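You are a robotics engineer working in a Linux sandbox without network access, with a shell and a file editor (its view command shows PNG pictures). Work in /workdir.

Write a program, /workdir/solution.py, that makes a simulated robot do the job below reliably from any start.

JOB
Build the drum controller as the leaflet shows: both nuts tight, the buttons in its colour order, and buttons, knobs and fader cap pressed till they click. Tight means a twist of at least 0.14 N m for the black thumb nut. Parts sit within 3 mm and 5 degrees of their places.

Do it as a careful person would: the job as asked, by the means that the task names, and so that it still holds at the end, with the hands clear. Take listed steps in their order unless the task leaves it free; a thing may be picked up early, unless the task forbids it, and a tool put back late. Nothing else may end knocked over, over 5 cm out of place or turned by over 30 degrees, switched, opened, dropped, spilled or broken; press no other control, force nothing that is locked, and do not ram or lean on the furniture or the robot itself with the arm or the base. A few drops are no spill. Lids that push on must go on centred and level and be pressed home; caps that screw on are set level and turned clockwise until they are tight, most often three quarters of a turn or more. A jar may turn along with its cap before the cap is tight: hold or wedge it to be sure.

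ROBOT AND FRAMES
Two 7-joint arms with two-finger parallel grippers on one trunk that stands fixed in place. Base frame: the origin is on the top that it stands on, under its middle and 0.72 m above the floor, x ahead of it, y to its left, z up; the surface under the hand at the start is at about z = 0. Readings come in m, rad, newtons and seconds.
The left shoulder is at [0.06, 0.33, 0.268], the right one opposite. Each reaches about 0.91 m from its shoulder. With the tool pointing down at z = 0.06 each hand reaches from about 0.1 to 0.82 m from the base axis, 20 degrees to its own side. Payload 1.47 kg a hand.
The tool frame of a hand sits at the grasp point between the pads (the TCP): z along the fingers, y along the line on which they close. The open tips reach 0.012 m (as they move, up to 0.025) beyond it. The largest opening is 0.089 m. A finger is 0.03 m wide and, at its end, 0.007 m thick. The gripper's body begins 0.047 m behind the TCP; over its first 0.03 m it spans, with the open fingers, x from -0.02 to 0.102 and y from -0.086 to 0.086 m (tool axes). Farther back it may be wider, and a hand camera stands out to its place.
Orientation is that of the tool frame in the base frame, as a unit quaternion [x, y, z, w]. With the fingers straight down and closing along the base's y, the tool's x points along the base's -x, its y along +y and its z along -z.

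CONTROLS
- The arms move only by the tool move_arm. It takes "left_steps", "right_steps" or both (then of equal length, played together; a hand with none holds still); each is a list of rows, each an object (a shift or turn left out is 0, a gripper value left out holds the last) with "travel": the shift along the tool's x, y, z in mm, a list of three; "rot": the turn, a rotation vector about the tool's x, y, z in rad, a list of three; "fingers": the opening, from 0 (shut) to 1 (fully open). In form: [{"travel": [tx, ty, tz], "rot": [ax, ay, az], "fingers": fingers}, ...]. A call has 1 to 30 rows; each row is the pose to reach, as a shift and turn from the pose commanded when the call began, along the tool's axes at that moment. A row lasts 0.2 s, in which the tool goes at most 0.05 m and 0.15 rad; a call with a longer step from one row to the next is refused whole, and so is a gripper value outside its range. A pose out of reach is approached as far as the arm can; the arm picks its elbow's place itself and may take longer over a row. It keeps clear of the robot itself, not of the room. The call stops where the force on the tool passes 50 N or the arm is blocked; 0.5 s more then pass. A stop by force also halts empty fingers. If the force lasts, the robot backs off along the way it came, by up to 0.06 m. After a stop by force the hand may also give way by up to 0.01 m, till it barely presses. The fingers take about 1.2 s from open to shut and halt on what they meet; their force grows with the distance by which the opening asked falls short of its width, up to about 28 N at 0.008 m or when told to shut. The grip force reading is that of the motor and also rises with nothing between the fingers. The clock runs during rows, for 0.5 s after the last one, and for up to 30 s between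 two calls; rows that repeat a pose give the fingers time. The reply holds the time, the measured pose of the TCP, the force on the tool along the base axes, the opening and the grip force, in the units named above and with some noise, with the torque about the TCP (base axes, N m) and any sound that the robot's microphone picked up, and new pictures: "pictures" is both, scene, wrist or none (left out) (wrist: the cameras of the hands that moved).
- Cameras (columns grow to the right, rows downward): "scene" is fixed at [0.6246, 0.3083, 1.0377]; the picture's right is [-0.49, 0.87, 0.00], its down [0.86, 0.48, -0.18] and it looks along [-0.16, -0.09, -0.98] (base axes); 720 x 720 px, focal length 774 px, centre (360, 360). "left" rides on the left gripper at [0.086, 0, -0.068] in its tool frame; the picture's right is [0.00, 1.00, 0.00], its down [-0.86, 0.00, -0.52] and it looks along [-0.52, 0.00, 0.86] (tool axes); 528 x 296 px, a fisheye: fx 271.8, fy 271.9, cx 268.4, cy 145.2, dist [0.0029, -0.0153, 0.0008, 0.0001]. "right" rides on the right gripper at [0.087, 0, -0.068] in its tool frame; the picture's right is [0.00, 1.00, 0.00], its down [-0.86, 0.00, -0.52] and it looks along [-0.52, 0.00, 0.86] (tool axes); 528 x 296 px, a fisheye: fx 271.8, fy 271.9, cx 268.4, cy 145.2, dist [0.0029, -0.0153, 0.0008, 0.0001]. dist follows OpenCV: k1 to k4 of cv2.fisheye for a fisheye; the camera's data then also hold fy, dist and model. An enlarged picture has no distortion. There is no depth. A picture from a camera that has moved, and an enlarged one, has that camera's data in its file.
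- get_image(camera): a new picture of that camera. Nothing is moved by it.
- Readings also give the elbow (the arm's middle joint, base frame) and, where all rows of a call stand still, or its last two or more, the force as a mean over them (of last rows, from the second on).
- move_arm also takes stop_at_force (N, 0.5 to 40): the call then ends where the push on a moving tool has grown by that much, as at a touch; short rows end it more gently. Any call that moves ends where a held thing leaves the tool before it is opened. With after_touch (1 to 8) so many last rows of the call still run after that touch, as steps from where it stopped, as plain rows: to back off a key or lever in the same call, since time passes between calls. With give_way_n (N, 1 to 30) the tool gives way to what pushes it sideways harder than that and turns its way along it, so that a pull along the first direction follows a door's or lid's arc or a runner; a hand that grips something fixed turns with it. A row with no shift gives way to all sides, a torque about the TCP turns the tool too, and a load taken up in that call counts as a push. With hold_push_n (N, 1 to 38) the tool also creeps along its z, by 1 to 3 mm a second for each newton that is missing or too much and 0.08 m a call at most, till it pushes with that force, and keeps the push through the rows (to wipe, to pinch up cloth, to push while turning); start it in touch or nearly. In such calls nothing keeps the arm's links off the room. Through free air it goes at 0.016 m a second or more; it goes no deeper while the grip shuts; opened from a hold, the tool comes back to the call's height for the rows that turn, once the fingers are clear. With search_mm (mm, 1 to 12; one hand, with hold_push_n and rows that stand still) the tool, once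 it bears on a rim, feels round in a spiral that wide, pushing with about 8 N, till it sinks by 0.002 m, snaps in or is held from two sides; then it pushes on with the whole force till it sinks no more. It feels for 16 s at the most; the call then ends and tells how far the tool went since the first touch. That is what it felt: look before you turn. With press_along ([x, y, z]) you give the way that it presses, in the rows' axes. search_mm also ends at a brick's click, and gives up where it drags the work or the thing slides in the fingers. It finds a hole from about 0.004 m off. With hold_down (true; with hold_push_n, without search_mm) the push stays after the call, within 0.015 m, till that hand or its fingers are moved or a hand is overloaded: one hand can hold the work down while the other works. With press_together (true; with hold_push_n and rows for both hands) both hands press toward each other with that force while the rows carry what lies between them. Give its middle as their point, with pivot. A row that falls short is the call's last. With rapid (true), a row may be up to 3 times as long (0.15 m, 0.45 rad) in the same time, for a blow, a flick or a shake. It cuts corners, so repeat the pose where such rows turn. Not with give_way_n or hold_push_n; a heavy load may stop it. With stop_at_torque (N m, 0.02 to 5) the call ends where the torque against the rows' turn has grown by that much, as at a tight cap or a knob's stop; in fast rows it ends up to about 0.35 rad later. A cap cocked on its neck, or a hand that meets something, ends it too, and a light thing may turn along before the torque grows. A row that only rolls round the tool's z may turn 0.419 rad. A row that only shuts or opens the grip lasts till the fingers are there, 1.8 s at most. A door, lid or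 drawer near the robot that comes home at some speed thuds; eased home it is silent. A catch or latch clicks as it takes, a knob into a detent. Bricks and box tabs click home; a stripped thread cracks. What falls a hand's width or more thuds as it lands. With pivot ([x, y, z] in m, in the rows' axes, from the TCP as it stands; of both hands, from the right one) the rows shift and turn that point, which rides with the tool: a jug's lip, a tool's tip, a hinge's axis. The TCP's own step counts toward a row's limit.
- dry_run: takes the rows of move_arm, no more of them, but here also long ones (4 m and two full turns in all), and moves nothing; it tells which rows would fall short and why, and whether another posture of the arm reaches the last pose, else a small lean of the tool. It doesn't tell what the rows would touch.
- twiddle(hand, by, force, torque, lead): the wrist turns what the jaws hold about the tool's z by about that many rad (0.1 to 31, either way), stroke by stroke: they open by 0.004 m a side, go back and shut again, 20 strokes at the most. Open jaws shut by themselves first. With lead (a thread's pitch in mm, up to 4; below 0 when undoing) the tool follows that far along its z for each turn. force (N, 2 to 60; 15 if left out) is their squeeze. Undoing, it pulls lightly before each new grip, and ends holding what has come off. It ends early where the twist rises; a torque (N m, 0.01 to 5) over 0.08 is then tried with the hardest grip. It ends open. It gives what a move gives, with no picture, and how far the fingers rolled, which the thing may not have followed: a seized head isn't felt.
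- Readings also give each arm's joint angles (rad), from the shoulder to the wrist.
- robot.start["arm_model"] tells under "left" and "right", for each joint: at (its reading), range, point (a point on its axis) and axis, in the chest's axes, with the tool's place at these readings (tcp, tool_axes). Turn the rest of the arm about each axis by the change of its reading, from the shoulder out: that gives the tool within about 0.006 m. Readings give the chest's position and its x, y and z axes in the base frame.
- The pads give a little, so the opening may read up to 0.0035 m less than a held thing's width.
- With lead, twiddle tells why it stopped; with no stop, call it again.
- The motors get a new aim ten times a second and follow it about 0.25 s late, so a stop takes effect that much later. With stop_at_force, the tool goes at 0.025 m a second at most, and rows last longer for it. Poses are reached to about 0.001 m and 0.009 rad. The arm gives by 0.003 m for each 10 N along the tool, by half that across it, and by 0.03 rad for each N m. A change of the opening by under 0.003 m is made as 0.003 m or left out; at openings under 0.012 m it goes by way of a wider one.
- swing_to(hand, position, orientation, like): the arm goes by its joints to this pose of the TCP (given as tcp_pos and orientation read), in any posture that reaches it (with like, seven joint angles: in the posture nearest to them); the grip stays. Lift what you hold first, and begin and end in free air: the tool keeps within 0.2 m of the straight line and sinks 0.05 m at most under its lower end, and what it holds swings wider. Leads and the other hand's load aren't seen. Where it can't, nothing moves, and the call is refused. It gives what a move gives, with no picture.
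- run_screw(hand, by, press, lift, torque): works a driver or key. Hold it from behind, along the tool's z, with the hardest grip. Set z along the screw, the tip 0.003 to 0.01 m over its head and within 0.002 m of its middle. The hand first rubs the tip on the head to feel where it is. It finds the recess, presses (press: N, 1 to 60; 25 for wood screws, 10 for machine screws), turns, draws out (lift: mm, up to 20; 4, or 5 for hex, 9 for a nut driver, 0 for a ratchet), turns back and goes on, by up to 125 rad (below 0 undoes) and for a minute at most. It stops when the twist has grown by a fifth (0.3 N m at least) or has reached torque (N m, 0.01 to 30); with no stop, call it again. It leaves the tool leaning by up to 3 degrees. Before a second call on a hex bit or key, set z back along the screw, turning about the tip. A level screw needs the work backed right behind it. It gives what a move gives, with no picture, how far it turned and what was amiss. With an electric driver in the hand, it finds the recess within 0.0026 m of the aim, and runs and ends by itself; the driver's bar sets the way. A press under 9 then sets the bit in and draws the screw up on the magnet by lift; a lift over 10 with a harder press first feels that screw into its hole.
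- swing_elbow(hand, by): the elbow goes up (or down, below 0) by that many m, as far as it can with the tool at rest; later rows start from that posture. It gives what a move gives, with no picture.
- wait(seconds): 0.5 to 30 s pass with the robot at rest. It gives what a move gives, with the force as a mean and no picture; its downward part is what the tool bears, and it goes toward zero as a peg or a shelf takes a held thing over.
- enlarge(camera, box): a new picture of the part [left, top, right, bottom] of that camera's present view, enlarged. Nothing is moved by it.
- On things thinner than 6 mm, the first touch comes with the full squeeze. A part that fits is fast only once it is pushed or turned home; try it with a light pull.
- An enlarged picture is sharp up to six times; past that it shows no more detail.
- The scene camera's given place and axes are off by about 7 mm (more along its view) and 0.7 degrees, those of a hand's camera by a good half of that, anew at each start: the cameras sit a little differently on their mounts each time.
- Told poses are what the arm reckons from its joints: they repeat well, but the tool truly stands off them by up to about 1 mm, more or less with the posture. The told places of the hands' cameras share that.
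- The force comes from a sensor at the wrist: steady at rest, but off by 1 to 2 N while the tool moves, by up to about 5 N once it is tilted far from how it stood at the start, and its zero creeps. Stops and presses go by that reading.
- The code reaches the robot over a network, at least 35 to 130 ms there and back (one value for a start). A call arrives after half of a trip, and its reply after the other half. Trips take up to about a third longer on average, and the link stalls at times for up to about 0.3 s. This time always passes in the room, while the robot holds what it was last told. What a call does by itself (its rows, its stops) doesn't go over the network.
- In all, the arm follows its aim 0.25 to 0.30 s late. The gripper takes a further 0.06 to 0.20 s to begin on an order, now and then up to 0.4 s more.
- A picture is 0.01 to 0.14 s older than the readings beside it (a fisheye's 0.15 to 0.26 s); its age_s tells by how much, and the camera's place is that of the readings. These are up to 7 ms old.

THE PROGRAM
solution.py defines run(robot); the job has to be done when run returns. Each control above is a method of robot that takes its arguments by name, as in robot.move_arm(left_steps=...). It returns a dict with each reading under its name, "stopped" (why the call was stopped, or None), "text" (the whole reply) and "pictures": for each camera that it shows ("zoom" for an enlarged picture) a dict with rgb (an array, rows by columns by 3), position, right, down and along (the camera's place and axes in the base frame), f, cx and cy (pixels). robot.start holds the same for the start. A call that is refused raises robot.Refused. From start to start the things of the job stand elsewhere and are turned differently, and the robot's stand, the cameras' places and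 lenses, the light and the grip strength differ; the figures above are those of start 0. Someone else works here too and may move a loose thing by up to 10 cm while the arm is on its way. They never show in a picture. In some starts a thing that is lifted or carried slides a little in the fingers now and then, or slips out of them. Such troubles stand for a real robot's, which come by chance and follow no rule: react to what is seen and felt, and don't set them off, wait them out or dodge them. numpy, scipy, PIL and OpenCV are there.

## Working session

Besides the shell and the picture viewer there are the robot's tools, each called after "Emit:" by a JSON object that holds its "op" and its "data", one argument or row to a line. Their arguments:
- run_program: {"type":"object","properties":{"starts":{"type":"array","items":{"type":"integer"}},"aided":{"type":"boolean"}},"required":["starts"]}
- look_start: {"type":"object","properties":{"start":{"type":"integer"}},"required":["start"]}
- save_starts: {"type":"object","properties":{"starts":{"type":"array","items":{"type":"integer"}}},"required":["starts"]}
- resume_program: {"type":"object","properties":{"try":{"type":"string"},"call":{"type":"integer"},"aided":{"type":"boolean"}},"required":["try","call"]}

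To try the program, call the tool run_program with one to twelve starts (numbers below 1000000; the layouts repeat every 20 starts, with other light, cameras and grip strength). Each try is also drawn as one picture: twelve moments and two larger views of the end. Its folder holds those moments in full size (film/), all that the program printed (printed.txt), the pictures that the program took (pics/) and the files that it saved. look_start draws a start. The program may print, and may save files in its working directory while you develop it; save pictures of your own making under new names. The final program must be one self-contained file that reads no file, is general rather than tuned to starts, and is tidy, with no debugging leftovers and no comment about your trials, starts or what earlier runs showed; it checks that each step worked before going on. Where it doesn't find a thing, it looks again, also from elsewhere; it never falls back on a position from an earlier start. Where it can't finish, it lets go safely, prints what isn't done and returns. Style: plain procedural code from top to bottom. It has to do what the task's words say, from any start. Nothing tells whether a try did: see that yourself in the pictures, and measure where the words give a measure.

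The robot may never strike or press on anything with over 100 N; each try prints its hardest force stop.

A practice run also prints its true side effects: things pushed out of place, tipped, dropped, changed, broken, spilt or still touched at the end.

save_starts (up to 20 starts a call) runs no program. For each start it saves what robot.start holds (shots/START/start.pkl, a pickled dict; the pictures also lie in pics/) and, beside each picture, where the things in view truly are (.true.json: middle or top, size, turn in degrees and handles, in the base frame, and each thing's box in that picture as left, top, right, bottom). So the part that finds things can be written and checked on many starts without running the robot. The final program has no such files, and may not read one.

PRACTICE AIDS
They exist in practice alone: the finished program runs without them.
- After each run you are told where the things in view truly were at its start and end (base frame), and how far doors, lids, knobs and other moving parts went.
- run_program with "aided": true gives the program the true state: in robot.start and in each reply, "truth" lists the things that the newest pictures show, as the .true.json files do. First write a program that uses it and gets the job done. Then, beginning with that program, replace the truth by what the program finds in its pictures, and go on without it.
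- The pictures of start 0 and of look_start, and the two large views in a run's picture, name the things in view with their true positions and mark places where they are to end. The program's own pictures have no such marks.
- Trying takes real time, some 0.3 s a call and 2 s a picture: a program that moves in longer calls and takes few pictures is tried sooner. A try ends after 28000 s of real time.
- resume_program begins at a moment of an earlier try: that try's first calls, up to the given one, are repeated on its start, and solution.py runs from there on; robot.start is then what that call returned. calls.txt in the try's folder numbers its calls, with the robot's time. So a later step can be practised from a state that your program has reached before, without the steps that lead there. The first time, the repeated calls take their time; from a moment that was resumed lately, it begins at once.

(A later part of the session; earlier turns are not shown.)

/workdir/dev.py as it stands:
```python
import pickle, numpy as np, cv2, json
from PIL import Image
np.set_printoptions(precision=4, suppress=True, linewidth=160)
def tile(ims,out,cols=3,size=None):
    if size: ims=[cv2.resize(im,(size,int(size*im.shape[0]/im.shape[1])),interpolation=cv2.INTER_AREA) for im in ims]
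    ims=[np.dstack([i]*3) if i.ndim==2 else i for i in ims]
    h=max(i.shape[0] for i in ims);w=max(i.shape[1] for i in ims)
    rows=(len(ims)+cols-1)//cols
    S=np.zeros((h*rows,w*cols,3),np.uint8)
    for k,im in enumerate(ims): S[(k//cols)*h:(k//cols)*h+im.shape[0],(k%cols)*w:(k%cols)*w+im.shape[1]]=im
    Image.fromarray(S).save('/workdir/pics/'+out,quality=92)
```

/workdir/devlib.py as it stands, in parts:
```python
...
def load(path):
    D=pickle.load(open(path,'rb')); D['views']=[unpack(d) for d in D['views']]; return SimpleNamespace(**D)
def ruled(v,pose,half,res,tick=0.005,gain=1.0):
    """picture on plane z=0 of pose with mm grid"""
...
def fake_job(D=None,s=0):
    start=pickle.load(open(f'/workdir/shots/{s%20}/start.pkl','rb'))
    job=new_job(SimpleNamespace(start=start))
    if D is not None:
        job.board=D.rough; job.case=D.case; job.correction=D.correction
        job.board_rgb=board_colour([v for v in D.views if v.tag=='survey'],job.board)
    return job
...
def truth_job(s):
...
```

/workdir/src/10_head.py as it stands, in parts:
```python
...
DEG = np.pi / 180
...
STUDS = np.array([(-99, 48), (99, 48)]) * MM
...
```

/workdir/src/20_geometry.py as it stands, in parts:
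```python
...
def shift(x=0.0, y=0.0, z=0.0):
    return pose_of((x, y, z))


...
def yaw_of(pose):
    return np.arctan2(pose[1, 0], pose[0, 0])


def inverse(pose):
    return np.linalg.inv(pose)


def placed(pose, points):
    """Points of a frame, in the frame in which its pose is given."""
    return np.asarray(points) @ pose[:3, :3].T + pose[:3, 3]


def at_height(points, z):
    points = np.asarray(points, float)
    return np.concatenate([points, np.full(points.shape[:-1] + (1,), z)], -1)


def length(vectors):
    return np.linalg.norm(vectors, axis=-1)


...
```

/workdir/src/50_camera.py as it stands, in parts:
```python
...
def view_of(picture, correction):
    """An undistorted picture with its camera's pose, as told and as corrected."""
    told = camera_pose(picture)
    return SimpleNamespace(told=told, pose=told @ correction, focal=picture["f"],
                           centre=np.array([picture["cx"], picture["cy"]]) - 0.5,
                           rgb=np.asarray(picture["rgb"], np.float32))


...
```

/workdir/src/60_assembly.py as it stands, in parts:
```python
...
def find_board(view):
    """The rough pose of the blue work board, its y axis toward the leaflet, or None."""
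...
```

```bash
cd /workdir && cat src/75_grasp.py src/90_run.py; cat exp/dev0.py exp/collect.py; cat devlib.py
```

```text
# ---------------------------------------------------------------- planning grasps

def turn_onto(start, goal, short=0.0):
    """The least turn from one direction to another, stopping short by an angle."""
    angle = np.arccos(np.clip(start @ goal, -1, 1))
    return turn(*unit(np.cross(start, goal)) * (angle - short))


def shortfall(room, wanted):
    return np.clip(1 - room / wanted, 0, None) ** 2


def rate_tools(job, tools, width, without):
    """Postures and costs for tool poses close to things, the cost infinite where one won't do."""
    solids = obstacles(job, without)
    near = solids_near(solids, tools[:, :3, 3].mean(0), 0.3 + np.ptp(tools[:, :3, 3], axis=0).max())
    room = hand_room(near, tools, width)
    joints, costs = np.zeros((len(tools), 7)), np.full(len(tools), np.inf)
    free = room > 2 * MM
    if free.any():
        joints[free], costs[free] = postures(job, tools[free], solids)
    return joints, costs + 3 * shortfall(room, 0.012)


def finger_cost(job, tools, width, without):
    near = solids_near(obstacles(job, without), tools[:, :3, 3].mean(0), 0.08 + np.ptp(tools[:, :3, 3], axis=0).max())
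    room = np.minimum(finger_room(near, tools, width), finger_room(near, tools, width + SPARE_OPENING))
    return np.where(room > MM, 3 * shortfall(room, 4 * MM), np.inf)


def grip_from_above(shape, yaw):
    """The tool's pose in the frame of a part that it holds from above."""
    height, width = shape.grip
    return shift(z=height) @ hand_down(yaw) @ shift(z=-fingertip(width))


def plan_grasp(job, part):
    """A grasp from straight above on an upright part, or None."""
    if tilt_of(part.pose) > DEG:
        return None
    width = part.shape.grip[1]
    tools = np.array([part.pose @ grip_from_above(part.shape, yaw)
                      for yaw in angles(2 if part.shape is CAP else 36)])
    joints, costs = rate_tools(job, tools, width + SPARE_OPENING, part)
    costs += finger_cost(job, tools, width, part)
    best = costs.argmin()
    if np.isfinite(costs[best]):
        return SimpleNamespace(tool=tools[best], joints=joints[best], width=width, cost=costs[best])
    return None


def closing_lines(part):
    """The near-level directions along which the jaws can close on a part, each with the width
    there and points, midway between the jaws, at which the pads would bear."""
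    shape, axes = part.shape, part.pose[:3, :3]
    heights = np.linspace(*shape.waist, 5)
    if shape is CAP:
        lines = [(side * axes[:, 1], 0.022, [(x, 0, z) for x in (-0.0065, 0, 0.0065) for z in heights])
                 for side in (-1, 1)]
        lines += [(side * axes[:, 0], 0.014, [(0, y, z) for y in (-0.0105, 0, 0.0105) for z in heights])
                  for side in (-1, 1)]
    else:
        level = unit(np.cross(UP, axes[:, 2] + 1e-6 * axes[:, 0]))
        lines = [(placed(turn(*angle * axes[:, 2]), level), 2 * shape.corners[:, 0].max(), np.outer(heights, UP))
                 for angle in angles(24)]
    end_face = at_height(length(shape.pieces[0][:, :2]).min() * circle(12), shape.height / 2)
    lines += [(side * axes[:, 2], shape.height, end_face) for side in (-1, 1) if shape is not CAP]
    return [(line, width, placed(part.pose, points)) for line, width, points in lines if abs(line[2]) < 0.55]


def righting_turns(part, line):
    """The turns after which a part may be let go, each with a cost. A part that lies may be left
    to tip the last of the way, and one on its head is first laid on its side. Where there is
    no room for either, it is moved as it is."""
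    axis, tilt = part.pose[:3, 2], tilt_of(part.pose)
    if tilt < 55 * DEG:
        return [(turn_onto(axis, UP), 0)]
    turns = [(np.eye(4), 5 if tilt < 125 * DEG else 15)]
    if abs(line @ axis) > 0.5:
        return turns
    if tilt < 125 * DEG:
        return turns + [(turn_onto(axis, UP, short * DEG), (short / 15) ** 2) for short in (0, 10, 15, 20)]
    return turns + [(turn_onto(side * unit(np.cross(line, axis)), UP, short * DEG), (short / 8) ** 2)
                    for side in (-1, 1) for short in (0, 8)]


def lean_cost(tool):
    lean = np.pi - tilt_of(tool)
    return lean ** 2 + (max(lean - 52 * DEG, 0) / (8 * DEG)) ** 2


def plan_moves(job, part):
    """Ways to take a part at any lean and to set it down the right way up, the best first."""
    leaning = []
    for line, width, points in closing_lines(part):
        down = unit(line * line[2] - UP)
        upright = pose_of(points.mean(0), np.transpose([np.cross(line, down), line, down]))
        leaning += [(upright @ turn(y=lean * DEG) @ shift(z=-fingertip(width)), width, points)
                    for lean in range(-40, 61, 5)]
    joints, reach_costs = rate_tools(job, np.array([tool for tool, _, _ in leaning]), 0.035, part)
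    offsets = np.array([shift(x * MM, 0, z * MM) for x in range(-10, 11, 2) for z in range(-4, 9)])
    moves = []
    for i in np.flatnonzero(np.isfinite(reach_costs)):
        tool, width, points = leaning[i]
        tools = tool @ offsets
        on_pad = carried(inverse(tools), points)
        inside = np.minimum(fingertip(width) - on_pad[..., 2], 0.015 - np.abs(on_pad[..., 0]))
        tools, inside = tools[inside.max(1) > 2.5 * MM], inside[inside.max(1) > 2.5 * MM]
        costs = (reach_costs[i] + lean_cost(tool) + 12 * shortfall(inside.max(1), 6 * MM)
                 + 2 * shortfall(np.clip(inside, 0, 6 * MM).mean(1), 6 * MM))
        fingers = np.vstack([finger_points(width)[:36], finger_points(width + SPARE_OPENING)[:36]])
        balls = hand_balls(width + SPARE_OPENING)
        for righting, tipping in righting_turns(part, tool[:3, 1]):
            foot = placed(righting @ part.pose, part.shape.corners)[:, 2].min()
            lowest = np.minimum(carried(righting @ tools, fingers)[..., 2].min(1) - 1.2 * MM,
                                (carried(righting @ tools, balls[:, :3])[..., 2] - balls[:, 3]).min(1) - 8 * MM)
            drops = np.maximum(foot - lowest, 0)
            totals = costs + tipping + (drops / (3 * MM)) ** 2 + lean_cost(righting @ tool)
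            if (drops < 7 * MM).any():
                moves.append(SimpleNamespace(tools=tools[drops < 7 * MM], costs=totals[drops < 7 * MM],
                                             drops=drops[drops < 7 * MM], righting=righting,
                                             joints=joints[i], width=width))
    chosen = []
    for move in sorted(moves, key=lambda move: move.costs.min()):
        if sum(other.cost < move.costs.min() for other in chosen) >= 6:
            break
        costs = move.costs + finger_cost(job, move.tools, move.width, part)
        best = costs.argmin()
        move.tool, move.drop, move.cost = move.tools[best], move.drops[best], costs[best]
        if np.isfinite(move.cost):
            chosen.append(move)
    return sorted(chosen, key=lambda move: move.cost)


def free_spots(job, part):
    """Places on the board, in easy reach, with the most room around them."""
    spots = grid_on(job.board, np.subtract(BOARD_HALF, 0.045), 0.015).reshape(-1, 3)
    reach = length((spots - job.arm.point[0])[:, :2])
    spots = spots[(reach > 0.27) & (reach < 0.62)]
    solids = large_solids(job) + rail_solids(job) + part_solids(other for other in job.parts if other is not part)
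    room = clearance(solids, spots + 0.012 * UP)
    chosen = []
    while len(chosen) < 10 and room.max() > 0.03:
        chosen.append((spots[room.argmax()], room.max()))
        room[length(spots - chosen[-1][0]) < 0.025] = 0
    return chosen


def plan_setting_down(job, part, move):
    """Where and how turned the tool lets go of a part that it moves, or None."""
    pose = move.righting @ part.pose
    foot = placed(pose, part.shape.corners)[:, 2].min()
    tool = shift(*-placed(pose, part.shape.middle)[:2], move.drop - foot) @ move.righting @ move.tool
    spots = free_spots(job, part)
    if not spots:
        return None
    tools = np.array([turned for spot, _ in spots for turned in shift(*spot) @ all_round(tool, 18)])
    joints, costs = rate_tools(job, tools, move.width + SPARE_OPENING, part)
    costs += finger_cost(job, tools, move.width, part)
    costs += np.repeat([8 * shortfall(room, 0.07) for _, room in spots], 18)
    best = costs.argmin()
    if np.isfinite(costs[best]):
        return SimpleNamespace(tool=tools[best], joints=joints[best], cost=costs[best])
    return None


def new_job(robot):
    job = SimpleNamespace(robot=robot, reading=robot.start, arm=read_arm(robot.start, "left"),
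                          correction=np.eye(4), board=None, leaflet=None, case=None, plate=None,
                          parts=[], fitted=[])
    job.aim = tool_pose(job)
    job.mount = inverse(job.aim) @ camera_pose(robot.start["pictures"]["left"])
    return job
import pickle, time
np.set_printoptions(precision=4,suppress=True,linewidth=150)
def pack(v,tag,**k):
    return dict(told=v.told,pose=v.pose,focal=v.focal,centre=v.centre,rgb=v.rgb.astype(np.uint8),hidden=np.packbits(getattr(v,'hidden',np.zeros(v.rgb.shape[:2],bool))),tag=tag,**k)
def run(robot):
    t0=time.time()
    job=new_job(robot); D=[]; T=robot.start['truth']
    park_right_arm(job)
    v=scene_view(job); D.append(pack(v,'scene'))
    job.board=find_board(v); job.leaflet=job.board@shift(0,0.168,-BOARD_TOP)
    L=[t for t in T if t['name']=='leaflet'][0]; Lp=level_pose(*L['centre'][:2],0,L['yaw']*DEG)
    D.append(pack(enlarged(job,'scene',project(v,placed(Lp,(0.13,-0.06,0.05))),70,np.eye(4)),'leaflet'))
    look_down_at(job,job.board[:3,3],0.33)
    v=hand_view(job,job.board[:3,3],0.17); D.append(pack(v,'first'))
    job.case,n,_=find_case(v,job.board[:3,3])
    calibrate_camera(job)
    for x,y in ((-0.28,-0.11),(-0.28,0.09),(-0.08,0.09),(-0.08,-0.11),(0.12,-0.11),(0.12,0.09),(0.32,0.09),(0.32,-0.11)):
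        P=placed(job.board,(x,y,0))
        try: look_down_at(job,P,0.3)
        except Trouble as e: print('station',x,y,e); continue
        D.append(pack(hand_view(job,P,0.16),'survey',tool=tool_pose(job)))
    job.leaflet=Lp@shift(0,-0.0965,0)
    seen=set()
    for i,t in enumerate(T):
        if t['size'][0]>0.05: continue
        odd=t['tilt']>5 or t['foot_top_z'][0]<0.005
        if not odd and t['name'] in seen: continue
        seen.add(t['name'])
        P=np.array(t['centre'])
        try:
            look_down_at(job,P,0.17)
            D.append(pack(hand_view(job,P,0.04),'close',thing=i,tool=tool_pose(job)))
            if t['tilt']>5 or 'cap' in t['name'] or 'nut' in t['name']:
                y=yaw_of(tool_pose(job))
                go_to_best(job,looking_poses(job,P,0.17,y+np.radians([50,70,90,-50,-70,-90]),np.radians([-15,0,-30])))
                D.append(pack(hand_view(job,P,0.04),'close',thing=i,tool=tool_pose(job)))
        except Trouble as e: print('trouble',t['name'],t['centre'],e)
    board=[t for t in job.robot.get_image(camera='left')['truth'] if 'board' in t['name']]
    pickle.dump(dict(views=D,truth=T,board=board,rough=job.board,correction=job.correction,case=job.case,mount=job.mount),open('data.pkl','wb'))
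    print('time',time.time()-t0)
import glob,time
from dev import *
for f in sorted(glob.glob('/workdir/src/*.py')): exec(compile(open(f).read(),f,'exec'))
def unpack(d):
    v=SimpleNamespace(**d); v.rgb=d['rgb'].astype(np.float32); v.hidden=np.unpackbits(d['hidden'])[:v.rgb.shape[0]*v.rgb.shape[1]].reshape(v.rgb.shape[:2])>0
    return v
def load(path):
    D=pickle.load(open(path,'rb')); D['views']=[unpack(d) for d in D['views']]; return SimpleNamespace(**D)
def ruled(v,pose,half,res,tick=0.005,gain=1.0):
    """picture on plane z=0 of pose with mm grid"""
    g=grid_on(pose,half,res)[::-1]
    im=np.clip(np.nan_to_num(sample(v.rgb,project(v,g)))*gain,0,255).astype(np.uint8).copy()
    h,w=im.shape[:2]; ov=im.copy()
    for k in range(-int(half[0]/tick),int(half[0]/tick)+1):
        u=int(round(w//2+k*tick/res)); cv2.line(ov,(u,0),(u,h),(0,255,255) if k else (255,0,255),1); cv2.putText(im,'%g'%(k*tick*1e3),(u+2,10),0,0.35,(255,255,0))
    for k in range(-int(half[1]/tick),int(half[1]/tick)+1):
        u=int(round(h//2-k*tick/res)); cv2.line(ov,(0,u),(w,u),(0,255,255) if k else (255,0,255),1); cv2.putText(im,'%g'%(k*tick*1e3),(2,u-2),0,0.35,(255,255,0))
    return cv2.addWeighted(im,0.7,ov,0.3,0)
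def facing(v,p):
    """vertical plane through p facing the camera"""
    d=unit((v.pose[:3,3]-p)*[1,1,0]); return pose_of(p,np.stack([np.cross(UP,d),UP,d],1))
COL={'red':(255,0,0),'yellow':(230,200,0),'white':(255,255,255),'blue':(0,80,255),'green':(0,200,0),'orange':(255,130,0),'black':(255,0,255),'board':(20,50,60),'wood':(80,60,30),'floor':(90,90,90)}
def paint(M):
    im=np.zeros(M['red'].shape+(3,),np.uint8)
    for k in M: im[M[k]]=COL[k]
    return im
def true_board(T):
    pl=[t for t in T if t['name']=='face plate'][0]
    return level_pose(*pl['centre'][:2],0.009,pl['yaw']*DEG)@shift(0.218,-0.023)
def fake_job(D=None,s=0):
    start=pickle.load(open(f'/workdir/shots/{s%20}/start.pkl','rb'))
    job=new_job(SimpleNamespace(start=start))
    if D is not None:
        job.board=D.rough; job.case=D.case; job.correction=D.correction
        job.board_rgb=board_colour([v for v in D.views if v.tag=='survey'],job.board)
    return job
def datasets():
    for f in sorted(glob.glob('/workdir/runs/012_*/data.pkl')):
        s=int(f.split('start')[1].split('/')[0]); D=load(f); yield s,D,fake_job(D,s)
def truth_job(s):
    T=json.load(open(glob.glob(f'/workdir/shots/{s}/pics/*scene*.true.json')[0]))['things']
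    job=fake_job(None,s); pl=[t for t in T if t['name']=='face plate'][0]
    job.board=level_pose(*pl['centre'][:2],0.009,pl['yaw']*DEG)@shift(0.217,-0.025)
    c=T[0]; job.case=level_pose(*c['centre'][:2],CASE_TOP,c['yaw']*DEG); job.plate=job.case@shift(z=0.003)
    L=[t for t in T if t['name']=='leaflet'][0]; job.leaflet=leaflet_solid(level_pose(*L['centre'][:2],0,L['yaw']*DEG)@shift(y=-0.1),-0.24,0.24)
    known={}
    for x in pickle.load(open('/workdir/exp/inst.pkl','rb')):
        if x[0]%20==s: known[tuple(x[1]['centre'])]=x[3]
    for t in T:
        if t['size'][0]>0.05: continue
        col=t['name'].split()[0].replace('fader','black'); sh=[x for x in SHAPES[col] if x.name in t['name']][0]
        if t['tilt']<3: pose=level_pose(*t['centre'][:2],round(t['foot_top_z'][0]/0.009)*0.009,t['yaw']*DEG)
        else:
            if tuple(t['centre']) in known: R=pose_of(axes=known[tuple(t['centre'])][:3,:3])
            else:
                b=placed(inverse(job.board),t['centre']); out=job.board[:3,0] if b[0]>0.35 else -job.board[:3,1]
                R=max([turn(z=t['yaw']*DEG)@turn(x=k*t['tilt']*DEG) for k in(-1,1)],key=lambda R:R[:3,2]@out)
            pose=shift(*t['centre'])@R@shift(*-sh.middle); pose=shift(z=-placed(pose,sh.corners)[:,2].min())@pose
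        job.parts.append(SimpleNamespace(colour=col,shape=sh,pose=pose,score=1))
    return job,T
```

```bash
cd /workdir && cat exp/mech1.py; cat exp/v4.py; cat exp/v6.py; cat dev.py; ls exp runs
```

```text
def say(job,tag):
    t=job.reading['text']
    keep=[l for l in t.split('\n') if not l.startswith(('right','chest','left_elbow','left_joint','left_orient','left joints','time'))]
    print('==',tag,'%.1f'%job.reading['time_s'],' | '.join(keep))
def tr(job,name,near):
    job.reading=job.reading
    T=job.robot.get_image(camera='scene')['truth']
    L=[t for t in T if name in t['name']]
    if not L: return None
    return min(L,key=lambda t:length(np.array(t['centre'])-near))
def run(robot):
    job=new_job(robot); D=[]; T=robot.start['truth']
    park_right_arm(job); set_fingers(job,0.04)
    v=scene_view(job)
    job.board=find_board(v); job.leaflet=job.board@shift(0,0.19,-BOARD_TOP)
    look_down_at(job,job.board[:3,3],0.33)
    v=hand_view(job,job.board[:3,3],0.17)
    job.case,n,_=find_case(v,job.board[:3,3])
    calibrate_camera(job)
    P=placed(job.board,(-0.218,0.023,0.017)); look_down_at(job,P,0.26); v=hand_view(job,P,0.14)
    pl=search_plate(v,P,0.05,yaw_of(job.board)+np.radians(np.arange(-6,7,1.5)),plate_edge())
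    job.plate,sh=fit_plate([v],pl,plate_edge()); print('plate',job.plate[:3,3],yaw_of(job.plate)/DEG,sh)
    G=shift(0.099,-0.003,0.005)@hand_down(np.pi/2)@shift(z=-fingertip(0.008))
    travel(job,shift(z=0.04)@job.plate@G); rest(job)
    v=hand_view(job,placed(job.plate,(0.04,0.01,0)),0.09); D.append(pack(v,'pre'))
    job.plate,sh=fit_plate([v],job.plate,plate_edge()); print('plate',job.plate[:3,3],yaw_of(job.plate)/DEG,sh)
    glide(job,job.plate@G,touch=8); set_fingers(job,0); say(job,'grip')
    glide(job,shift(z=0.05)@job.aim,0.008); rest(job,1); say(job,'lift')
    job.plate=None
    FREE=np.array([0.003,0.003,0.003,0.05,0.05,0.05])
    small=[(p,0.0034) for p in STUDS]+[(p,0.004) for p in SHAFTS]
    def held(G):
        est=tool_pose(job)@inverse(G)
        v=hand_view(job,placed(est,(0.04,0.01,0)),0.09); D.append(pack(v,'held'))
        p,sh=fit_plate([v],est,plate_edge(small_holes=small),FREE,(3*MM,2*MM,2*MM,MM,0.7*MM,0.5*MM)); D[-1]['plate']=p
        return p,sh
    p,sh=held(G); G2=inverse(p)@tool_pose(job); e=G2@inverse(G); print('held',sh,e[:3,3]*1e3,rotation_vector(e[:3,:3])/DEG)
    goal=job.case@shift(z=0.022)
    travel(job,shift(z=0.008)@goal@G2); rest(job,1)
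    for k in range(4):
        p,sh=held(G2); e=inverse(goal)@p; print('err',sh,e[:3,3]*1e3,rotation_vector(e[:3,:3])/DEG,(placed(e,at_height(STUDS,0))-at_height(STUDS,0)).ravel()*1e3)
        if length(placed(e,at_height(STUDS,0))-at_height(STUDS,0)).max()<0.0006: break
        glide(job,goal@inverse(p)@job.aim,0.004); rest(job,1)
    print(tr(job,'plate',goal[:3,3]))
    top=job.aim
    glide(job,shift(z=-0.021)@job.aim,0.002,touch=6); say(job,'down'); print((top-tool_pose(job))[:3,3])
    rest(job);p,sh=held(G2); e=inverse(job.case)@p; print('seat',sh,e[:3,3]*1e3,rotation_vector(e[:3,:3])/DEG)
    set_fingers(job,0.03); glide(job,shift(z=0.05)@job.aim); print(tr(job,'plate',goal[:3,3]))
    job.plate=job.case@shift(z=PLATE_THICK)
    pickle.dump(dict(views=D,truth=T,correction=job.correction,case=job.case,mount=job.mount,board=job.board),open('data.pkl','wb'))
    def fetch(i,width,tipz,place,over,yaw=0.0,yaw2=0.0):
        t=T[i]; set_fingers(job,width+0.014)
        G=shift(z=tipz)@hand_down(0)@shift(z=-fingertip(width))
        g=level_pose(*t['centre'][:2],0.009,yaw)@G
        travel(job,shift(z=0.05)@g); glide(job,g,touch=8); set_fingers(job,0); say(job,'grip')
        glide(job,shift(z=0.08)@g)
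        g=level_pose(*placed(job.plate,(*place,over)),yaw2)@G
        travel(job,shift(z=0.03)@g); glide(job,g,touch=8); rest(job); say(job,'over')
        return g
    g=fetch(3,0.022,0.005,STUDS[1],0.012)
    glide(job,shift(z=-0.01)@g,0.001,touch=3); say(job,'touch')
    command(job,'move_arm',left_steps=[{}]*5,hold_push_n=5); say(job,'push')
    for k in range(5):
        command(job,'twiddle',hand='left',by=31,torque=0.2,lead=1.0); say(job,'twiddle')
        if job.reading['stopped']: break
    set_fingers(job,0.034); glide(job,shift(z=0.05)@tool_pose(job)); print(tr(job,'nut',g[:3,3]))
    for i,k,mode in((8,0,'search'),(9,1,'push'),(10,2,'touch')):
        g=fetch(i,0.023,0.0215,BUTTON_HOLES[k],0.003)
        glide(job,shift(z=-0.02)@g,0.002,touch=4); say(job,'touch')
        if mode=='search': command(job,'move_arm',left_steps=[{}]*5,hold_push_n=30,search_mm=3); say(job,'search')
        if mode=='push':
            for f in(10,20,30,38): command(job,'move_arm',left_steps=[{}]*5,hold_push_n=f); say(job,'push%d'%f)
        if mode=='touch': glide(job,shift(z=-0.035)@g,0.001,touch=36); say(job,'touch36')
        set_fingers(job,0.032); glide(job,shift(z=0.05)@tool_pose(job)); print(tr(job,'button',g[:3,3]))
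    g=fetch(12,0.020,0.005,SHAFTS[0],0.014,-0.9)
    glide(job,shift(z=-0.02)@g,0.002,touch=4); say(job,'touch')
    for f in(10,20,30,38): command(job,'move_arm',left_steps=[{}]*5,hold_push_n=f); say(job,'push%d'%f)
    set_fingers(job,0.032); glide(job,shift(z=0.05)@tool_pose(job)); print(tr(job,'knob',g[:3,3]))
    g=fetch(14,0.022,0.004,LEVER,0.012,51*DEG,yaw_of(job.plate)-np.pi)
    glide(job,shift(z=-0.02)@g,0.002,touch=4); say(job,'touch')
    for f in(10,20,30,38): command(job,'move_arm',left_steps=[{}]*5,hold_push_n=f); say(job,'push%d'%f)
    set_fingers(job,0.032); glide(job,shift(z=0.08)@tool_pose(job)); print(tr(job,'cap',g[:3,3]))
    look_down_at(job,job.plate[:3,3],0.25); hand_view(job,job.plate[:3,3],0.13)
import sys; sys.path.insert(0,'/workdir')
from devlib import *
for s,D,job in datasets():
    t0=time.time()
    S=[v for v in D.views if v.tag=='survey']
    job.board,sh=fit_board(S,job.board); e=inverse(true_board(D.truth))@job.board
    job.leaflet=find_leaflet(job,S); L=[t for t in D.truth if t['name']=='leaflet'][0]; Lp=level_pose(*L['centre'][:2],0,L['yaw']*DEG)
    P=placed(job.board,(-0.218,0.023,0.017)); pl=search_plate(S[1],P,0.05,yaw_of(job.board)+np.radians(np.arange(-6,7,1.5)),plate_edge()); job.plate,sp=fit_plate(S[:3],pl,plate_edge())
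    print('---',s,'board',e[:2,3]*1e3,round(yaw_of(e)/DEG,1),round(sh,2),'leaflet',None if job.leaflet is None else clearance([job.leaflet],placed(Lp,[(-0.21,-0.0965,0.005),(0.21,-0.0965,0.005),(0,0.09,0.26)]))*1e3,'plate',round(sp,2),(inverse(job.board)@job.plate)[:2,3])
    P=distinct([p for v in S for p in spot_parts(job,v)])
    used=set(); line=[]
    for t in D.truth:
        if t['size'][0]>0.05: continue
        i=int(np.argmin([length(middle_of(p)-t['centre']) for p in P])); p=P[i]; d=length(middle_of(p)-t['centre'])
        ok=d<0.012 and p.shape.name in t['name'] and (p.colour in t['name'] or 'cap' in t['name'])
        if d<0.012: used.add(i)
        line.append('%s%s %.2f %.0fmm%s'%('' if ok else 'BAD(%s %s) '%(p.colour,p.shape.name),t['name'][:3],p.score,d*1e3,' t%d/%d'%(t['tilt'],tilt_of(p.pose)/DEG) if t['tilt'] or tilt_of(p.pose)>0.1 else ''))
    print(' | '.join(line)); print('  false',[(p.colour,round(p.score,2),(placed(inverse(job.board),middle_of(p))[:2]*1e3).round()) for i,p in enumerate(P) if i not in used],round(time.time()-t0,1))
import sys; sys.path.insert(0,'/workdir')
from devlib import *
out=[];W={}
for s,D,job in datasets():
    t0=time.time()
    S=[v for v in D.views if v.tag=='survey']
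    job.board,sh=fit_board(S,job.board); job.leaflet=find_leaflet(job,S); job.plate=job.board@shift(-0.217,0.025,0.017)
    P=distinct([p for v in S for p in spot_parts(job,v)]); line=[]
    for i,t in enumerate(D.truth):
        V=[v for v in D.views if v.tag=='close' and v.thing==i]
        if not V: continue
        p=min(P,key=lambda p:length(middle_of(p)-t['centre']))
        F=identify(job,V,p.colour,middle_of(p)); q=F[0]
        riv=[f.score for f in F if f.shape is not q.shape or f.pose[:3,2]@q.pose[:3,2]<0.9]
        e=(middle_of(q)-t['centre'])*1e3; bad=q.shape.name not in t['name'] or abs(tilt_of(q.pose)/DEG-t['tilt'])>5 or length(e)>2
        if t['tilt'] or bad or 'cap' in t['name']: line.append('%s%s(%d) %.2f/%.2f e%.1f t%d/%d g%.1f'%('BAD ' if bad else '',t['name'][:3],len(V),q.score,max(riv+[0]),length(e),t['tilt'],tilt_of(q.pose)/DEG,gap_below(job,q.shape,q.pose)*1e3))
        p.pose=q.pose;p.shape=q.shape
        if bad and len(V)>1:
            for v in V:
                im=np.clip(v.rgb*(1.6 if p.colour=='black' else 1),0,255).astype(np.uint8).copy()
                for u in project(v,silhouette(q.shape)(v,q.pose)[0]): cv2.circle(im,tuple(int(x) for x in u.round()),1,(0,255,0),-1)
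                out.append(im[114:-114,114:-114])
    print(s,' | '.join(line),round(time.time()-t0))
if out: tile(out,'a.jpg',6,220)
import pickle, numpy as np, cv2, json
from PIL import Image
np.set_printoptions(precision=4, suppress=True, linewidth=160)
def tile(ims,out,cols=3,size=None):
    if size: ims=[cv2.resize(im,(size,int(size*im.shape[0]/im.shape[1])),interpolation=cv2.INTER_AREA) for im in ims]
    ims=[np.dstack([i]*3) if i.ndim==2 else i for i in ims]
    h=max(i.shape[0] for i in ims);w=max(i.shape[1] for i in ims)
    rows=(len(ims)+cols-1)//cols
    S=np.zeros((h*rows,w*cols,3),np.uint8)
    for k,im in enumerate(ims): S[(k//cols)*h:(k//cols)*h+im.shape[0],(k%cols)*w:(k%cols)*w+im.shape[1]]=im
    Image.fromarray(S).save('/workdir/pics/'+out,quality=92)
exp:
collect.py
d1.npy
dev0.py
e1.py
e2.py
e3.py
g1.py
geo1.py
geo2.py
geo3.py
geo4.py
geo5.py
inst.pkl
lib0.py
measure.py
mech1.py
odd.py
v1.py
v2.py
v3.py
v4.py
v5.py
v6.py
v7.py

runs:
002_start1
004_start1
005_start1
006_start1
007_start1
008_start16
009_start16
010_start0
011_start0
012_start21
012_start22
012_start25
012_start30
012_start31
012_start33
012_start36
012_start37
012_start39
```

View /workdir/start0/pics/000_scene.png

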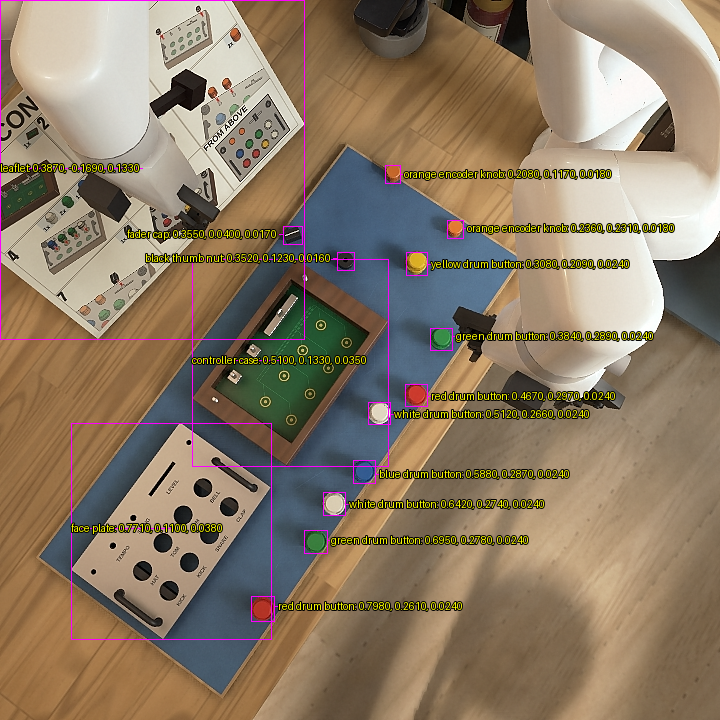

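```bash
cd /workdir && ls runs/011_start0 runs/011_start0/* | head -40; cat runs/011_start0/printed.txt | cut -c1-330 | head -80
```

```text
runs/011_start0/calls.txt
runs/011_start0/data.pkl
runs/011_start0/film.png
runs/011_start0/printed.txt
runs/011_start0/solution.py

runs/011_start0:
calls.txt
data.pkl
film
film.png
pics
printed.txt
solution.py

runs/011_start0/film:
00_0s.png
01_12s.png
02_30s.png
03_47s.png
04_63s.png
05_75s.png
06_88s.png
07_249s.png
08_275s.png
09_323s.png
10_350s.png
11_379s.png

runs/011_start0/pics:
000_left.json
000_left.png
000_right.json
000_right.png
000_scene.json
000_scene.png
005_scene.json
005_scene.png
010_zoom.json
010_zoom.png
plate [0.7715 0.1111 0.026 ] 174.75762373722813 0.961175
plate [0.7719 0.1108 0.026 ] 174.9171270876216 0.5937225
== grip 49.1 left_tcp_pos: [0.6733, 0.1227, 0.0555] | left_wrist_force: [-0.9, 0.2, -0.2] | left_mean force: [-0.53, 0.05, -0.06] | left_moment: [-0.07, 0.01, 0.01] | left_width: 0.0079 | left_finger_force: 27.8
== lift 52.8 left_tcp_pos: [0.6732, 0.1224, 0.1056] | left_wrist_force: [-0.1, -0.1, -2.8] | left_mean force: [-0.12, -0.03, -2.76] | left_moment: [0.05, 0.23, 0.0] | left_width: 0.0079 | left_finger_force: 28.0
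held 0.62507606 [ 0.6088 -0.3583  0.3076] [ 0.1595  0.8396 -0.104 ]
err 0.8314917 [ 0.3533 -0.0926  7.494 ] [ 0.0058 -0.3566  0.235 ] [ 0.1591 -0.4991  6.8821  0.1536  0.3131  8.1143]
err 0.86187845 [ 0.0814  0.1364 -0.7006] [ 0.1034 -0.0973 -0.2397] [ 0.2831  0.5502 -0.7816  0.2811 -0.2784 -0.4461]
err 0.8374656 [-0.3513 -0.1502  0.2479] [0.0139 0.2221 0.1242] [-0.4544 -0.365   0.6435 -0.4563  0.0644 -0.1239]
err 0.8264463 [-0.1228 -0.1474  0.3012] [0.0138 0.1818 0.1428] [-0.2416 -0.3943  0.6271 -0.2432  0.0993 -0.0011]
{'name': 'face plate', 'centre': [0.51, 0.134, 0.078], 'size': [0.226, 0.146, 0.03], 'yaw': 175.0, 'tilt': 0, 'foot_top_z': [0.062, 0.094]}
== down 70.9 left_tcp_pos: [0.4109, 0.1462, 0.0777] | left_wrist_force: [-0.1, 0.1, -1.9] | left_moment: [-0.05, 0.12, 0.0] | left_width: 0.0079 | left_finger_force: 27.7 | stopped in row 11 (left hand): the force on the tool changed by as much as was asked; the commanded pose now lies on the row's line, as far along as the tool
[0.0002 0.0003 0.0185]
seat 0.76519334 [0.1396 0.2558 4.4972] [-0.1952  0.0553 -0.0528]
{'name': 'face plate', 'centre': [0.511, 0.134, 0.06], 'size': [0.226, 0.146, 0.03], 'yaw': 175.0, 'tilt': 0, 'foot_top_z': [0.045, 0.075]}
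== grip 83.8 left_tcp_pos: [0.3521, 0.123, 0.0392] | left_wrist_force: [0.0, -0.1, 0.2] | left_mean force: [-0.12, -0.08, 0.08] | left_moment: [0.01, 0.0, 0.02] | left_width: 0.0221 | left_finger_force: 28.0
== over 89.6 left_tcp_pos: [0.4075, 0.095, 0.0895] | left_wrist_force: [0.1, -0.3, -0.1] | left_mean force: [0.15, -0.29, -0.08] | left_moment: [0.05, 0.02, 0.01] | left_width: 0.0221 | left_finger_force: 27.4
== touch 91.7 left_tcp_pos: [0.4075, 0.0946, 0.0842] | left_wrist_force: [-1.0, -0.4, -0.2] | left_moment: [0.01, -0.01, 0.0] | left_width: 0.0221 | left_finger_force: 27.8 | stopped in row 7 (left hand): the force on the tool changed by as much as was asked; the commanded pose now lies on the row's line, as far along as the too
== push 93.3 left_tcp_pos: [0.4075, 0.0946, 0.0842] | left_wrist_force: [-2.7, 1.1, 4.3] | left_mean force: [-2.9, 1.26, 4.78] | left_moment: [0.04, 0.04, -0.01] | left_width: 0.0221 | left_finger_force: 27.7
== twiddle 155.8 left_tcp_pos: [0.4076, 0.0945, 0.0823] | left_wrist_force: [0.0, -0.2, -0.2] | left_mean force: [0.11, -0.37, -0.88] | left_moment: [0.04, 0.01, 0.0] | left_width: 0.0327 | left_finger_force: 0.1 | fingers rolled: 19.024 | strokes: 7
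== twiddle 215.8 left_tcp_pos: [0.4073, 0.0951, 0.0805] | left_wrist_force: [0.3, -0.1, -0.5] | left_mean force: [0.34, -0.18, -0.82] | left_moment: [0.01, 0.04, 0.0] | left_width: 0.0337 | left_finger_force: 0.0 | fingers rolled: 15.708 | strokes: 6
== twiddle 249.3 left_tcp_pos: [0.4078, 0.0947, 0.0794] | left_wrist_force: [-0.1, -0.1, -0.6] | left_mean force: [-0.17, -0.05, 0.06] | left_moment: [0.0, -0.01, -0.01] | left_width: 0.0327 | left_finger_force: 0.1 | fingers rolled: 3.299 | strokes: 4 | stopped: the twist at the wrist rose to the torque asked for
{'name': 'black thumb nut', 'centre': [0.407, 0.095, 0.055], 'size': [0.022, 0.022, 0.014], 'yaw': -7.0, 'tilt': 0, 'foot_top_z': [0.048, 0.062]}
== grip 259.4 left_tcp_pos: [0.5885, 0.2867, 0.0556] | left_wrist_force: [-0.2, -0.1, -0.5] | left_mean force: [-0.27, -0.03, -0.36] | left_moment: [0.01, -0.05, -0.01] | left_width: 0.0224 | left_finger_force: 27.5
== over 266.7 left_tcp_pos: [0.5734, 0.1295, 0.0976] | left_wrist_force: [0.0, 0.0, -0.3] | left_mean force: [-0.04, 0.06, -0.24] | left_moment: [-0.01, 0.0, -0.01] | left_width: 0.0224 | left_finger_force: 27.8
== touch 268.3 left_tcp_pos: [0.5736, 0.13, 0.0934] | left_wrist_force: [-0.4, 0.6, 0.1] | left_moment: [0.01, -0.03, 0.0] | left_width: 0.0224 | left_finger_force: 27.5 | stopped in row 5 (left hand): the force on the tool changed by as much as was asked; the commanded pose now lies on the row's line, as far along as the tool g
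== search 272.3 left_tcp_pos: [0.5742, 0.1304, 0.0776] | left_wrist_force: [-0.9, 0.4, 1.5] | left_mean force: [-2.46, 1.9, 8.24] | left_moment: [0.05, -0.02, 0.0] | left_width: 0.0224 | left_finger_force: 27.7 | the left tool went since the first touch: [-0.0003, 0.0006, -0.0158] | stopped in row 5 (left hand): it sank and bear
{'name': 'blue drum button', 'centre': [0.574, 0.131, 0.047], 'size': [0.029, 0.029, 0.03], 'yaw': 10.0, 'tilt': 0, 'foot_top_z': [0.031, 0.062]}
== grip 282.1 left_tcp_pos: [0.384, 0.289, 0.0552] | left_wrist_force: [-0.3, 0.1, -0.1] | left_mean force: [-0.26, 0.14, -0.14] | left_moment: [-0.02, -0.05, 0.0] | left_width: 0.0228 | left_finger_force: 28.1
== over 289.9 left_tcp_pos: [0.5315, 0.1334, 0.098] | left_wrist_force: [-0.1, -0.4, -0.5] | left_mean force: [-0.06, -0.4, -0.45] | left_moment: [0.06, -0.02, -0.01] | left_width: 0.0228 | left_finger_force: 28.2
== touch 291.4 left_tcp_pos: [0.532, 0.1336, 0.0935] | left_wrist_force: [-0.2, 0.0, -0.1] | left_moment: [0.04, 0.01, -0.01] | left_width: 0.0228 | left_finger_force: 27.6 | stopped in row 5 (left hand): the force on the tool changed by as much as was asked; the commanded pose now lies on the row's line, as far along as the too
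== push10 293.1 left_tcp_pos: [0.532, 0.1336, 0.0935] | left_wrist_force: [-3.7, 2.5, 8.9] | left_mean force: [-4.19, 2.5, 9.16] | left_moment: [0.07, 0.08, -0.03] | left_width: 0.0228 | left_finger_force: 27.9
== push20 294.7 left_tcp_pos: [0.5321, 0.1335, 0.0935] | left_wrist_force: [-9.5, 5.0, 20.4] | left_mean force: [-8.88, 4.63, 18.85] | left_moment: [0.15, 0.26, 0.0] | left_width: 0.0228 | left_finger_force: 28.2
== push30 296.4 left_tcp_pos: [0.5328, 0.1329, 0.0932] | left_wrist_force: [-13.3, 5.5, 29.2] | left_mean force: [-13.32, 5.84, 28.51] | left_moment: [0.23, 0.31, 0.02] | left_width: 0.0228 | left_finger_force: 28.2
== push38 298.0 left_tcp_pos: [0.533, 0.1329, 0.0929] | left_wrist_force: [-18.2, 7.5, 38.4] | left_mean force: [-17.59, 7.19, 37.07] | left_moment: [0.33, 0.39, 0.08] | left_width: 0.0228 | left_finger_force: 27.7
{'name': 'green drum button', 'centre': [0.529, 0.134, 0.055], 'size': [0.029, 0.029, 0.03], 'yaw': 22.0, 'tilt': 41, 'foot_top_z': [0.031, 0.079]}
== grip 308.1 left_tcp_pos: [0.6949, 0.2778, 0.0555] | left_wrist_force: [-0.3, 0.2, -0.3] | left_mean force: [-0.31, 0.08, -0.39] | left_moment: [-0.01, -0.05, 0.0] | left_width: 0.0228 | left_finger_force: 28.4
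== over 314.3 left_tcp_pos: [0.4898, 0.1374, 0.0977] | left_wrist_force: [-0.3, 0.0, -0.2] | left_mean force: [-0.31, 0.06, -0.2] | left_moment: [0.0, -0.05, 0.0] | left_width: 0.0228 | left_finger_force: 27.4
== touch 316.0 left_tcp_pos: [0.4903, 0.1376, 0.0933] | left_wrist_force: [-0.6, 0.1, -0.4] | left_moment: [0.04, -0.05, 0.0] | left_width: 0.0228 | left_finger_force: 27.9 | stopped in row 5 (left hand): the force on the tool changed by as much as was asked; the commanded pose now lies on the row's line, as far along as the too
== touch36 322.6 left_tcp_pos: [0.4903, 0.1377, 0.077] | left_wrist_force: [-12.3, 7.2, 28.8] | left_moment: [0.23, 0.24, 0.03] | left_width: 0.0228 | left_finger_force: 27.8
{'name': 'green drum button', 'centre': [0.49, 0.138, 0.047], 'size': [0.029, 0.029, 0.03], 'yaw': -143.0, 'tilt': 0, 'foot_top_z': [0.031, 0.062]}
== grip 332.7 left_tcp_pos: [0.2083, 0.1174, 0.0395] | left_wrist_force: [-0.1, -0.1, -0.4] | left_mean force: [-0.07, -0.05, -0.27] | left_moment: [0.01, -0.01, -0.01] | left_width: 0.0201 | left_finger_force: 28.1
== over 339.3 left_tcp_pos: [0.5652, 0.0803, 0.0924] | left_wrist_force: [0.1, 0.0, -0.4] | left_mean force: [0.05, 0.02, -0.45] | left_moment: [0.01, 0.01, -0.01] | left_width: 0.0201 | left_finger_force: 27.9
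== touch 340.7 left_tcp_pos: [0.5652, 0.0803, 0.0894] | left_wrist_force: [-0.7, -0.1, 0.0] | left_moment: [0.05, -0.04, -0.01] | left_width: 0.0201 | left_finger_force: 27.4 | stopped in row 4 (left hand): the force on the tool changed by as much as was asked; the commanded pose now lies on the row's line, as far along as the t
== push10 342.4 left_tcp_pos: [0.5658, 0.0803, 0.0869] | left_wrist_force: [0.2, 0.2, 0.2] | left_mean force: [-5.16, 2.16, 8.87] | left_moment: [-0.05, -0.03, -0.01] | left_width: 0.0201 | left_finger_force: 28.0
== push20 344.0 left_tcp_pos: [0.566, 0.0802, 0.0807] | left_wrist_force: [-11.0, 5.7, 20.0] | left_mean force: [-8.83, 4.51, 15.41] | left_moment: [0.15, 0.2, 0.0] | left_width: 0.0201 | left_finger_force: 28.2
== push30 345.6 left_tcp_pos: [0.5688, 0.0803, 0.0733] | left_wrist_force: [-9.8, 7.1, 26.1] | left_mean force: [-9.58, 6.43, 22.74] | left_moment: [0.17, 0.23, 0.0] | left_width: 0.0195 | left_finger_force: 28.1 | heard: snap
== push38 347.3 left_tcp_pos: [0.569, 0.0802, 0.0732] | left_wrist_force: [-16.6, 10.6, 38.7] | left_mean force: [-15.78, 10.14, 36.96] | left_moment: [0.24, 0.41, -0.02] | left_width: 0.0195 | left_finger_force: 28.2
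{'name': 'orange encoder knob', 'centre': [0.566, 0.08, 0.058], 'size': [0.02, 0.02, 0.017], 'yaw': 168.0, 'tilt': 0, 'foot_top_z': [0.049, 0.066]}
== grip 357.8 left_tcp_pos: [0.355, 0.0401, 0.0385] | left_wrist_force: [-0.4, -0.3, -0.2] | left_mean force: [-0.36, -0.32, -0.2] | left_moment: [0.06, -0.06, 0.0] | left_width: 0.0221 | left_finger_force: 28.1
== over 364.7 left_tcp_pos: [0.4642, 0.0897, 0.0891] | left_wrist_force: [-0.1, 0.0, -0.1] | left_mean force: [-0.07, 0.02, -0.05] | left_moment: [0.01, -0.03, 0.0] | left_width: 0.0221 | left_finger_force: 28.2
== touch 366.1 left_tcp_pos: [0.4641, 0.0897, 0.0869] | left_wrist_force: [-0.6, 0.1, 0.1] | left_moment: [0.0, -0.03, -0.01] | left_width: 0.0221 | left_finger_force: 28.0 | stopped in row 4 (left hand): the force on the tool changed by as much as was asked; the commanded pose now lies on the row's line, as far along as the too
== push10 367.7 left_tcp_pos: [0.4636, 0.0893, 0.08] | left_wrist_force: [-4.3, 0.8, 5.0] | left_mean force: [-3.14, 1.18, 4.56] | left_moment: [0.03, 0.07, 0.0] | left_width: 0.0221 | left_finger_force: 28.1
== push20 369.4 left_tcp_pos: [0.4638, 0.0892, 0.0798] | left_wrist_force: [-11.3, 5.2, 20.1] | left_mean force: [-10.77, 4.75, 18.57] | left_moment: [0.12, 0.25, 0.03] | left_width: 0.0221 | left_finger_force: 27.5
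== push30 371.0 left_tcp_pos: [0.4637, 0.0894, 0.0785] | left_wrist_force: [-14.7, 8.5, 28.8] | left_mean force: [-14.5, 8.01, 27.93] | left_moment: [0.24, 0.27, 0.01] | left_width: 0.0221 | left_finger_force: 27.6 | heard: snap
== push38 372.7 left_tcp_pos: [0.466, 0.089, 0.0731] | left_wrist_force: [-14.9, 9.4, 37.7] | left_mean force: [-13.89, 8.61, 32.97] | left_moment: [0.27, 0.42, 0.0] | left_width: 0.0221 | left_finger_force: 27.6
{'name': 'fader cap', 'centre': [0.465, 0.089, 0.058], 'size': [0.014, 0.022, 0.015], 'yaw': 175.0, 'tilt': 0, 'foot_top_z': [0.051, 0.066]}
```

```bash
cd /workdir && grep -o "stopped in row 5 (left hand): it sank.*" runs/011_start0/printed.txt; sed -n 1,12p runs/011_start0/calls.txt | cut -c1-200; cat > /tmp/a.py <<'E'
import sys; sys.path.insert(0,'/workdir')
from devlib import *
job=fake_job(None,0); print(job.arm.limits.T); print(list(job.robot.start.keys()))
for s in range(20):
    job,T=truth_job(s); v=view_of(job.robot.start['pictures']['scene'],np.eye(4)); b=find_board(v)
    r=lambda p:round(float(length((p-job.arm.point[0])[:2])),2)
    c=inverse(job.board)@job.case
    pl=job.board@shift(-0.217,0.025,0.017)
    print(s,None if b is None else ((inverse(job.board)@b)[:2,3]*1e3).round(),'case',(c[:2,3]*1e3).round(),round(yaw_of(c)/DEG),'r studs',[r(p) for p in placed(job.case,at_height(STUDS,0))],'handles',[r(p) for p in placed(pl,[(-0.099,0,0),(0.099,0,0)])])
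D=load('/workdir/runs/011_start0/data.pkl')
V=[v for v in D.views if v.tag=='held']
v=V[-1]
tile([v.rgb.astype(np.uint8),ruled(v,v.plate@shift(0.042,0.048),(0.035,0.02),0.0001)],'a.jpg',2)
E
python3 /tmp/a.py
```

```text
stopped in row 5 (left hand): it sank and bears again, or is held from two sides; the commanded pose is now the measured one
1 1.9 s move_arm
2 4.4 s swing_to
3 6.3 s move_arm
4 6.4 s get_image
5 8.9 s swing_to
6 11.1 s swing_to
7 12.2 s wait
8 12.3 s enlarge
9 16.1 s swing_to
10 17.2 s wait
11 17.4 s enlarge
12 19.6 s swing_to
[[-3.0543 -2.0246 -3.0543 -0.0524 -3.0543 -1.6581 -3.0543]
 [ 3.0543  2.0595  3.0543  3.1591  3.0543  3.1067  3.0543]]
['stopped', 'text', 'time_s', 'left_tcp_pos', 'left_orientation', 'left_wrist_force', 'left_moment', 'left_width', 'left_finger_force', 'left_joint angles', 'left_elbow', 'right_tcp_pos', 'right_orientation', 'right_wrist_force', 'right_moment', 'right_width', 'right_finger_force', 'right_joint angles', 'right_elbow', 'chest position', 'chest axes', 'pictures', 'arm_model']
0 [ 0. -7.] case [45. 25.] 0 r studs [0.6, 0.42] handles [0.84, 0.65]
1 [ 0. 12.] case [45. 28.] 0 r studs [0.55, 0.37] handles [0.78, 0.59]
2 [6. 4.] case [ 4. 42.] 85 r studs [0.52, 0.55] handles [0.79, 0.59]
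3 [15.  6.] case [45. 23.] 0 r studs [0.61, 0.42] handles [0.85, 0.65]
4 [  1. -13.] case [45. 26.] 0 r studs [0.51, 0.33] handles [0.75, 0.56]
5 [7. 6.] case [44. 28.] 0 r studs [0.57, 0.39] handles [0.81, 0.62]
6 [ 5. -7.] case [45. 25.] 0 r studs [0.53, 0.36] handles [0.77, 0.58]
7 [-12.  -1.] case [45. 24.] 0 r studs [0.55, 0.38] handles [0.79, 0.6]
8 [15.  3.] case [45. 24.] 0 r studs [0.61, 0.42] handles [0.86, 0.66]
9 [ 3. -2.] case [46. 23.] 0 r studs [0.6, 0.42] handles [0.84, 0.65]
10 [-6.  1.] case [45. 22.] 0 r studs [0.56, 0.39] handles [0.8, 0.61]
11 [ 8. -1.] case [44. 56.] 84 r studs [0.52, 0.57] handles [0.83, 0.63]
12 [ 7. -1.] case [45. 23.] 0 r studs [0.56, 0.38] handles [0.79, 0.6]
13 [3. 8.] case [44. 27.] 0 r studs [0.64, 0.44] handles [0.88, 0.69]
14 [-2. -0.] case [44. 24.] 0 r studs [0.57, 0.39] handles [0.82, 0.62]
15 [ 8. -2.] case [45. 23.] 0 r studs [0.59, 0.41] handles [0.84, 0.64]
16 [  6. -31.] case [45. 25.] 0 r studs [0.52, 0.34] handles [0.76, 0.56]
17 [10. -6.] case [45. 27.] 0 r studs [0.55, 0.37] handles [0.79, 0.59]
18 [1. 0.] case [45. 24.] 0 r studs [0.59, 0.42] handles [0.83, 0.64]
19 [4. 4.] case [45. 24.] 0 r studs [0.58, 0.4] handles [0.82, 0.63]
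```

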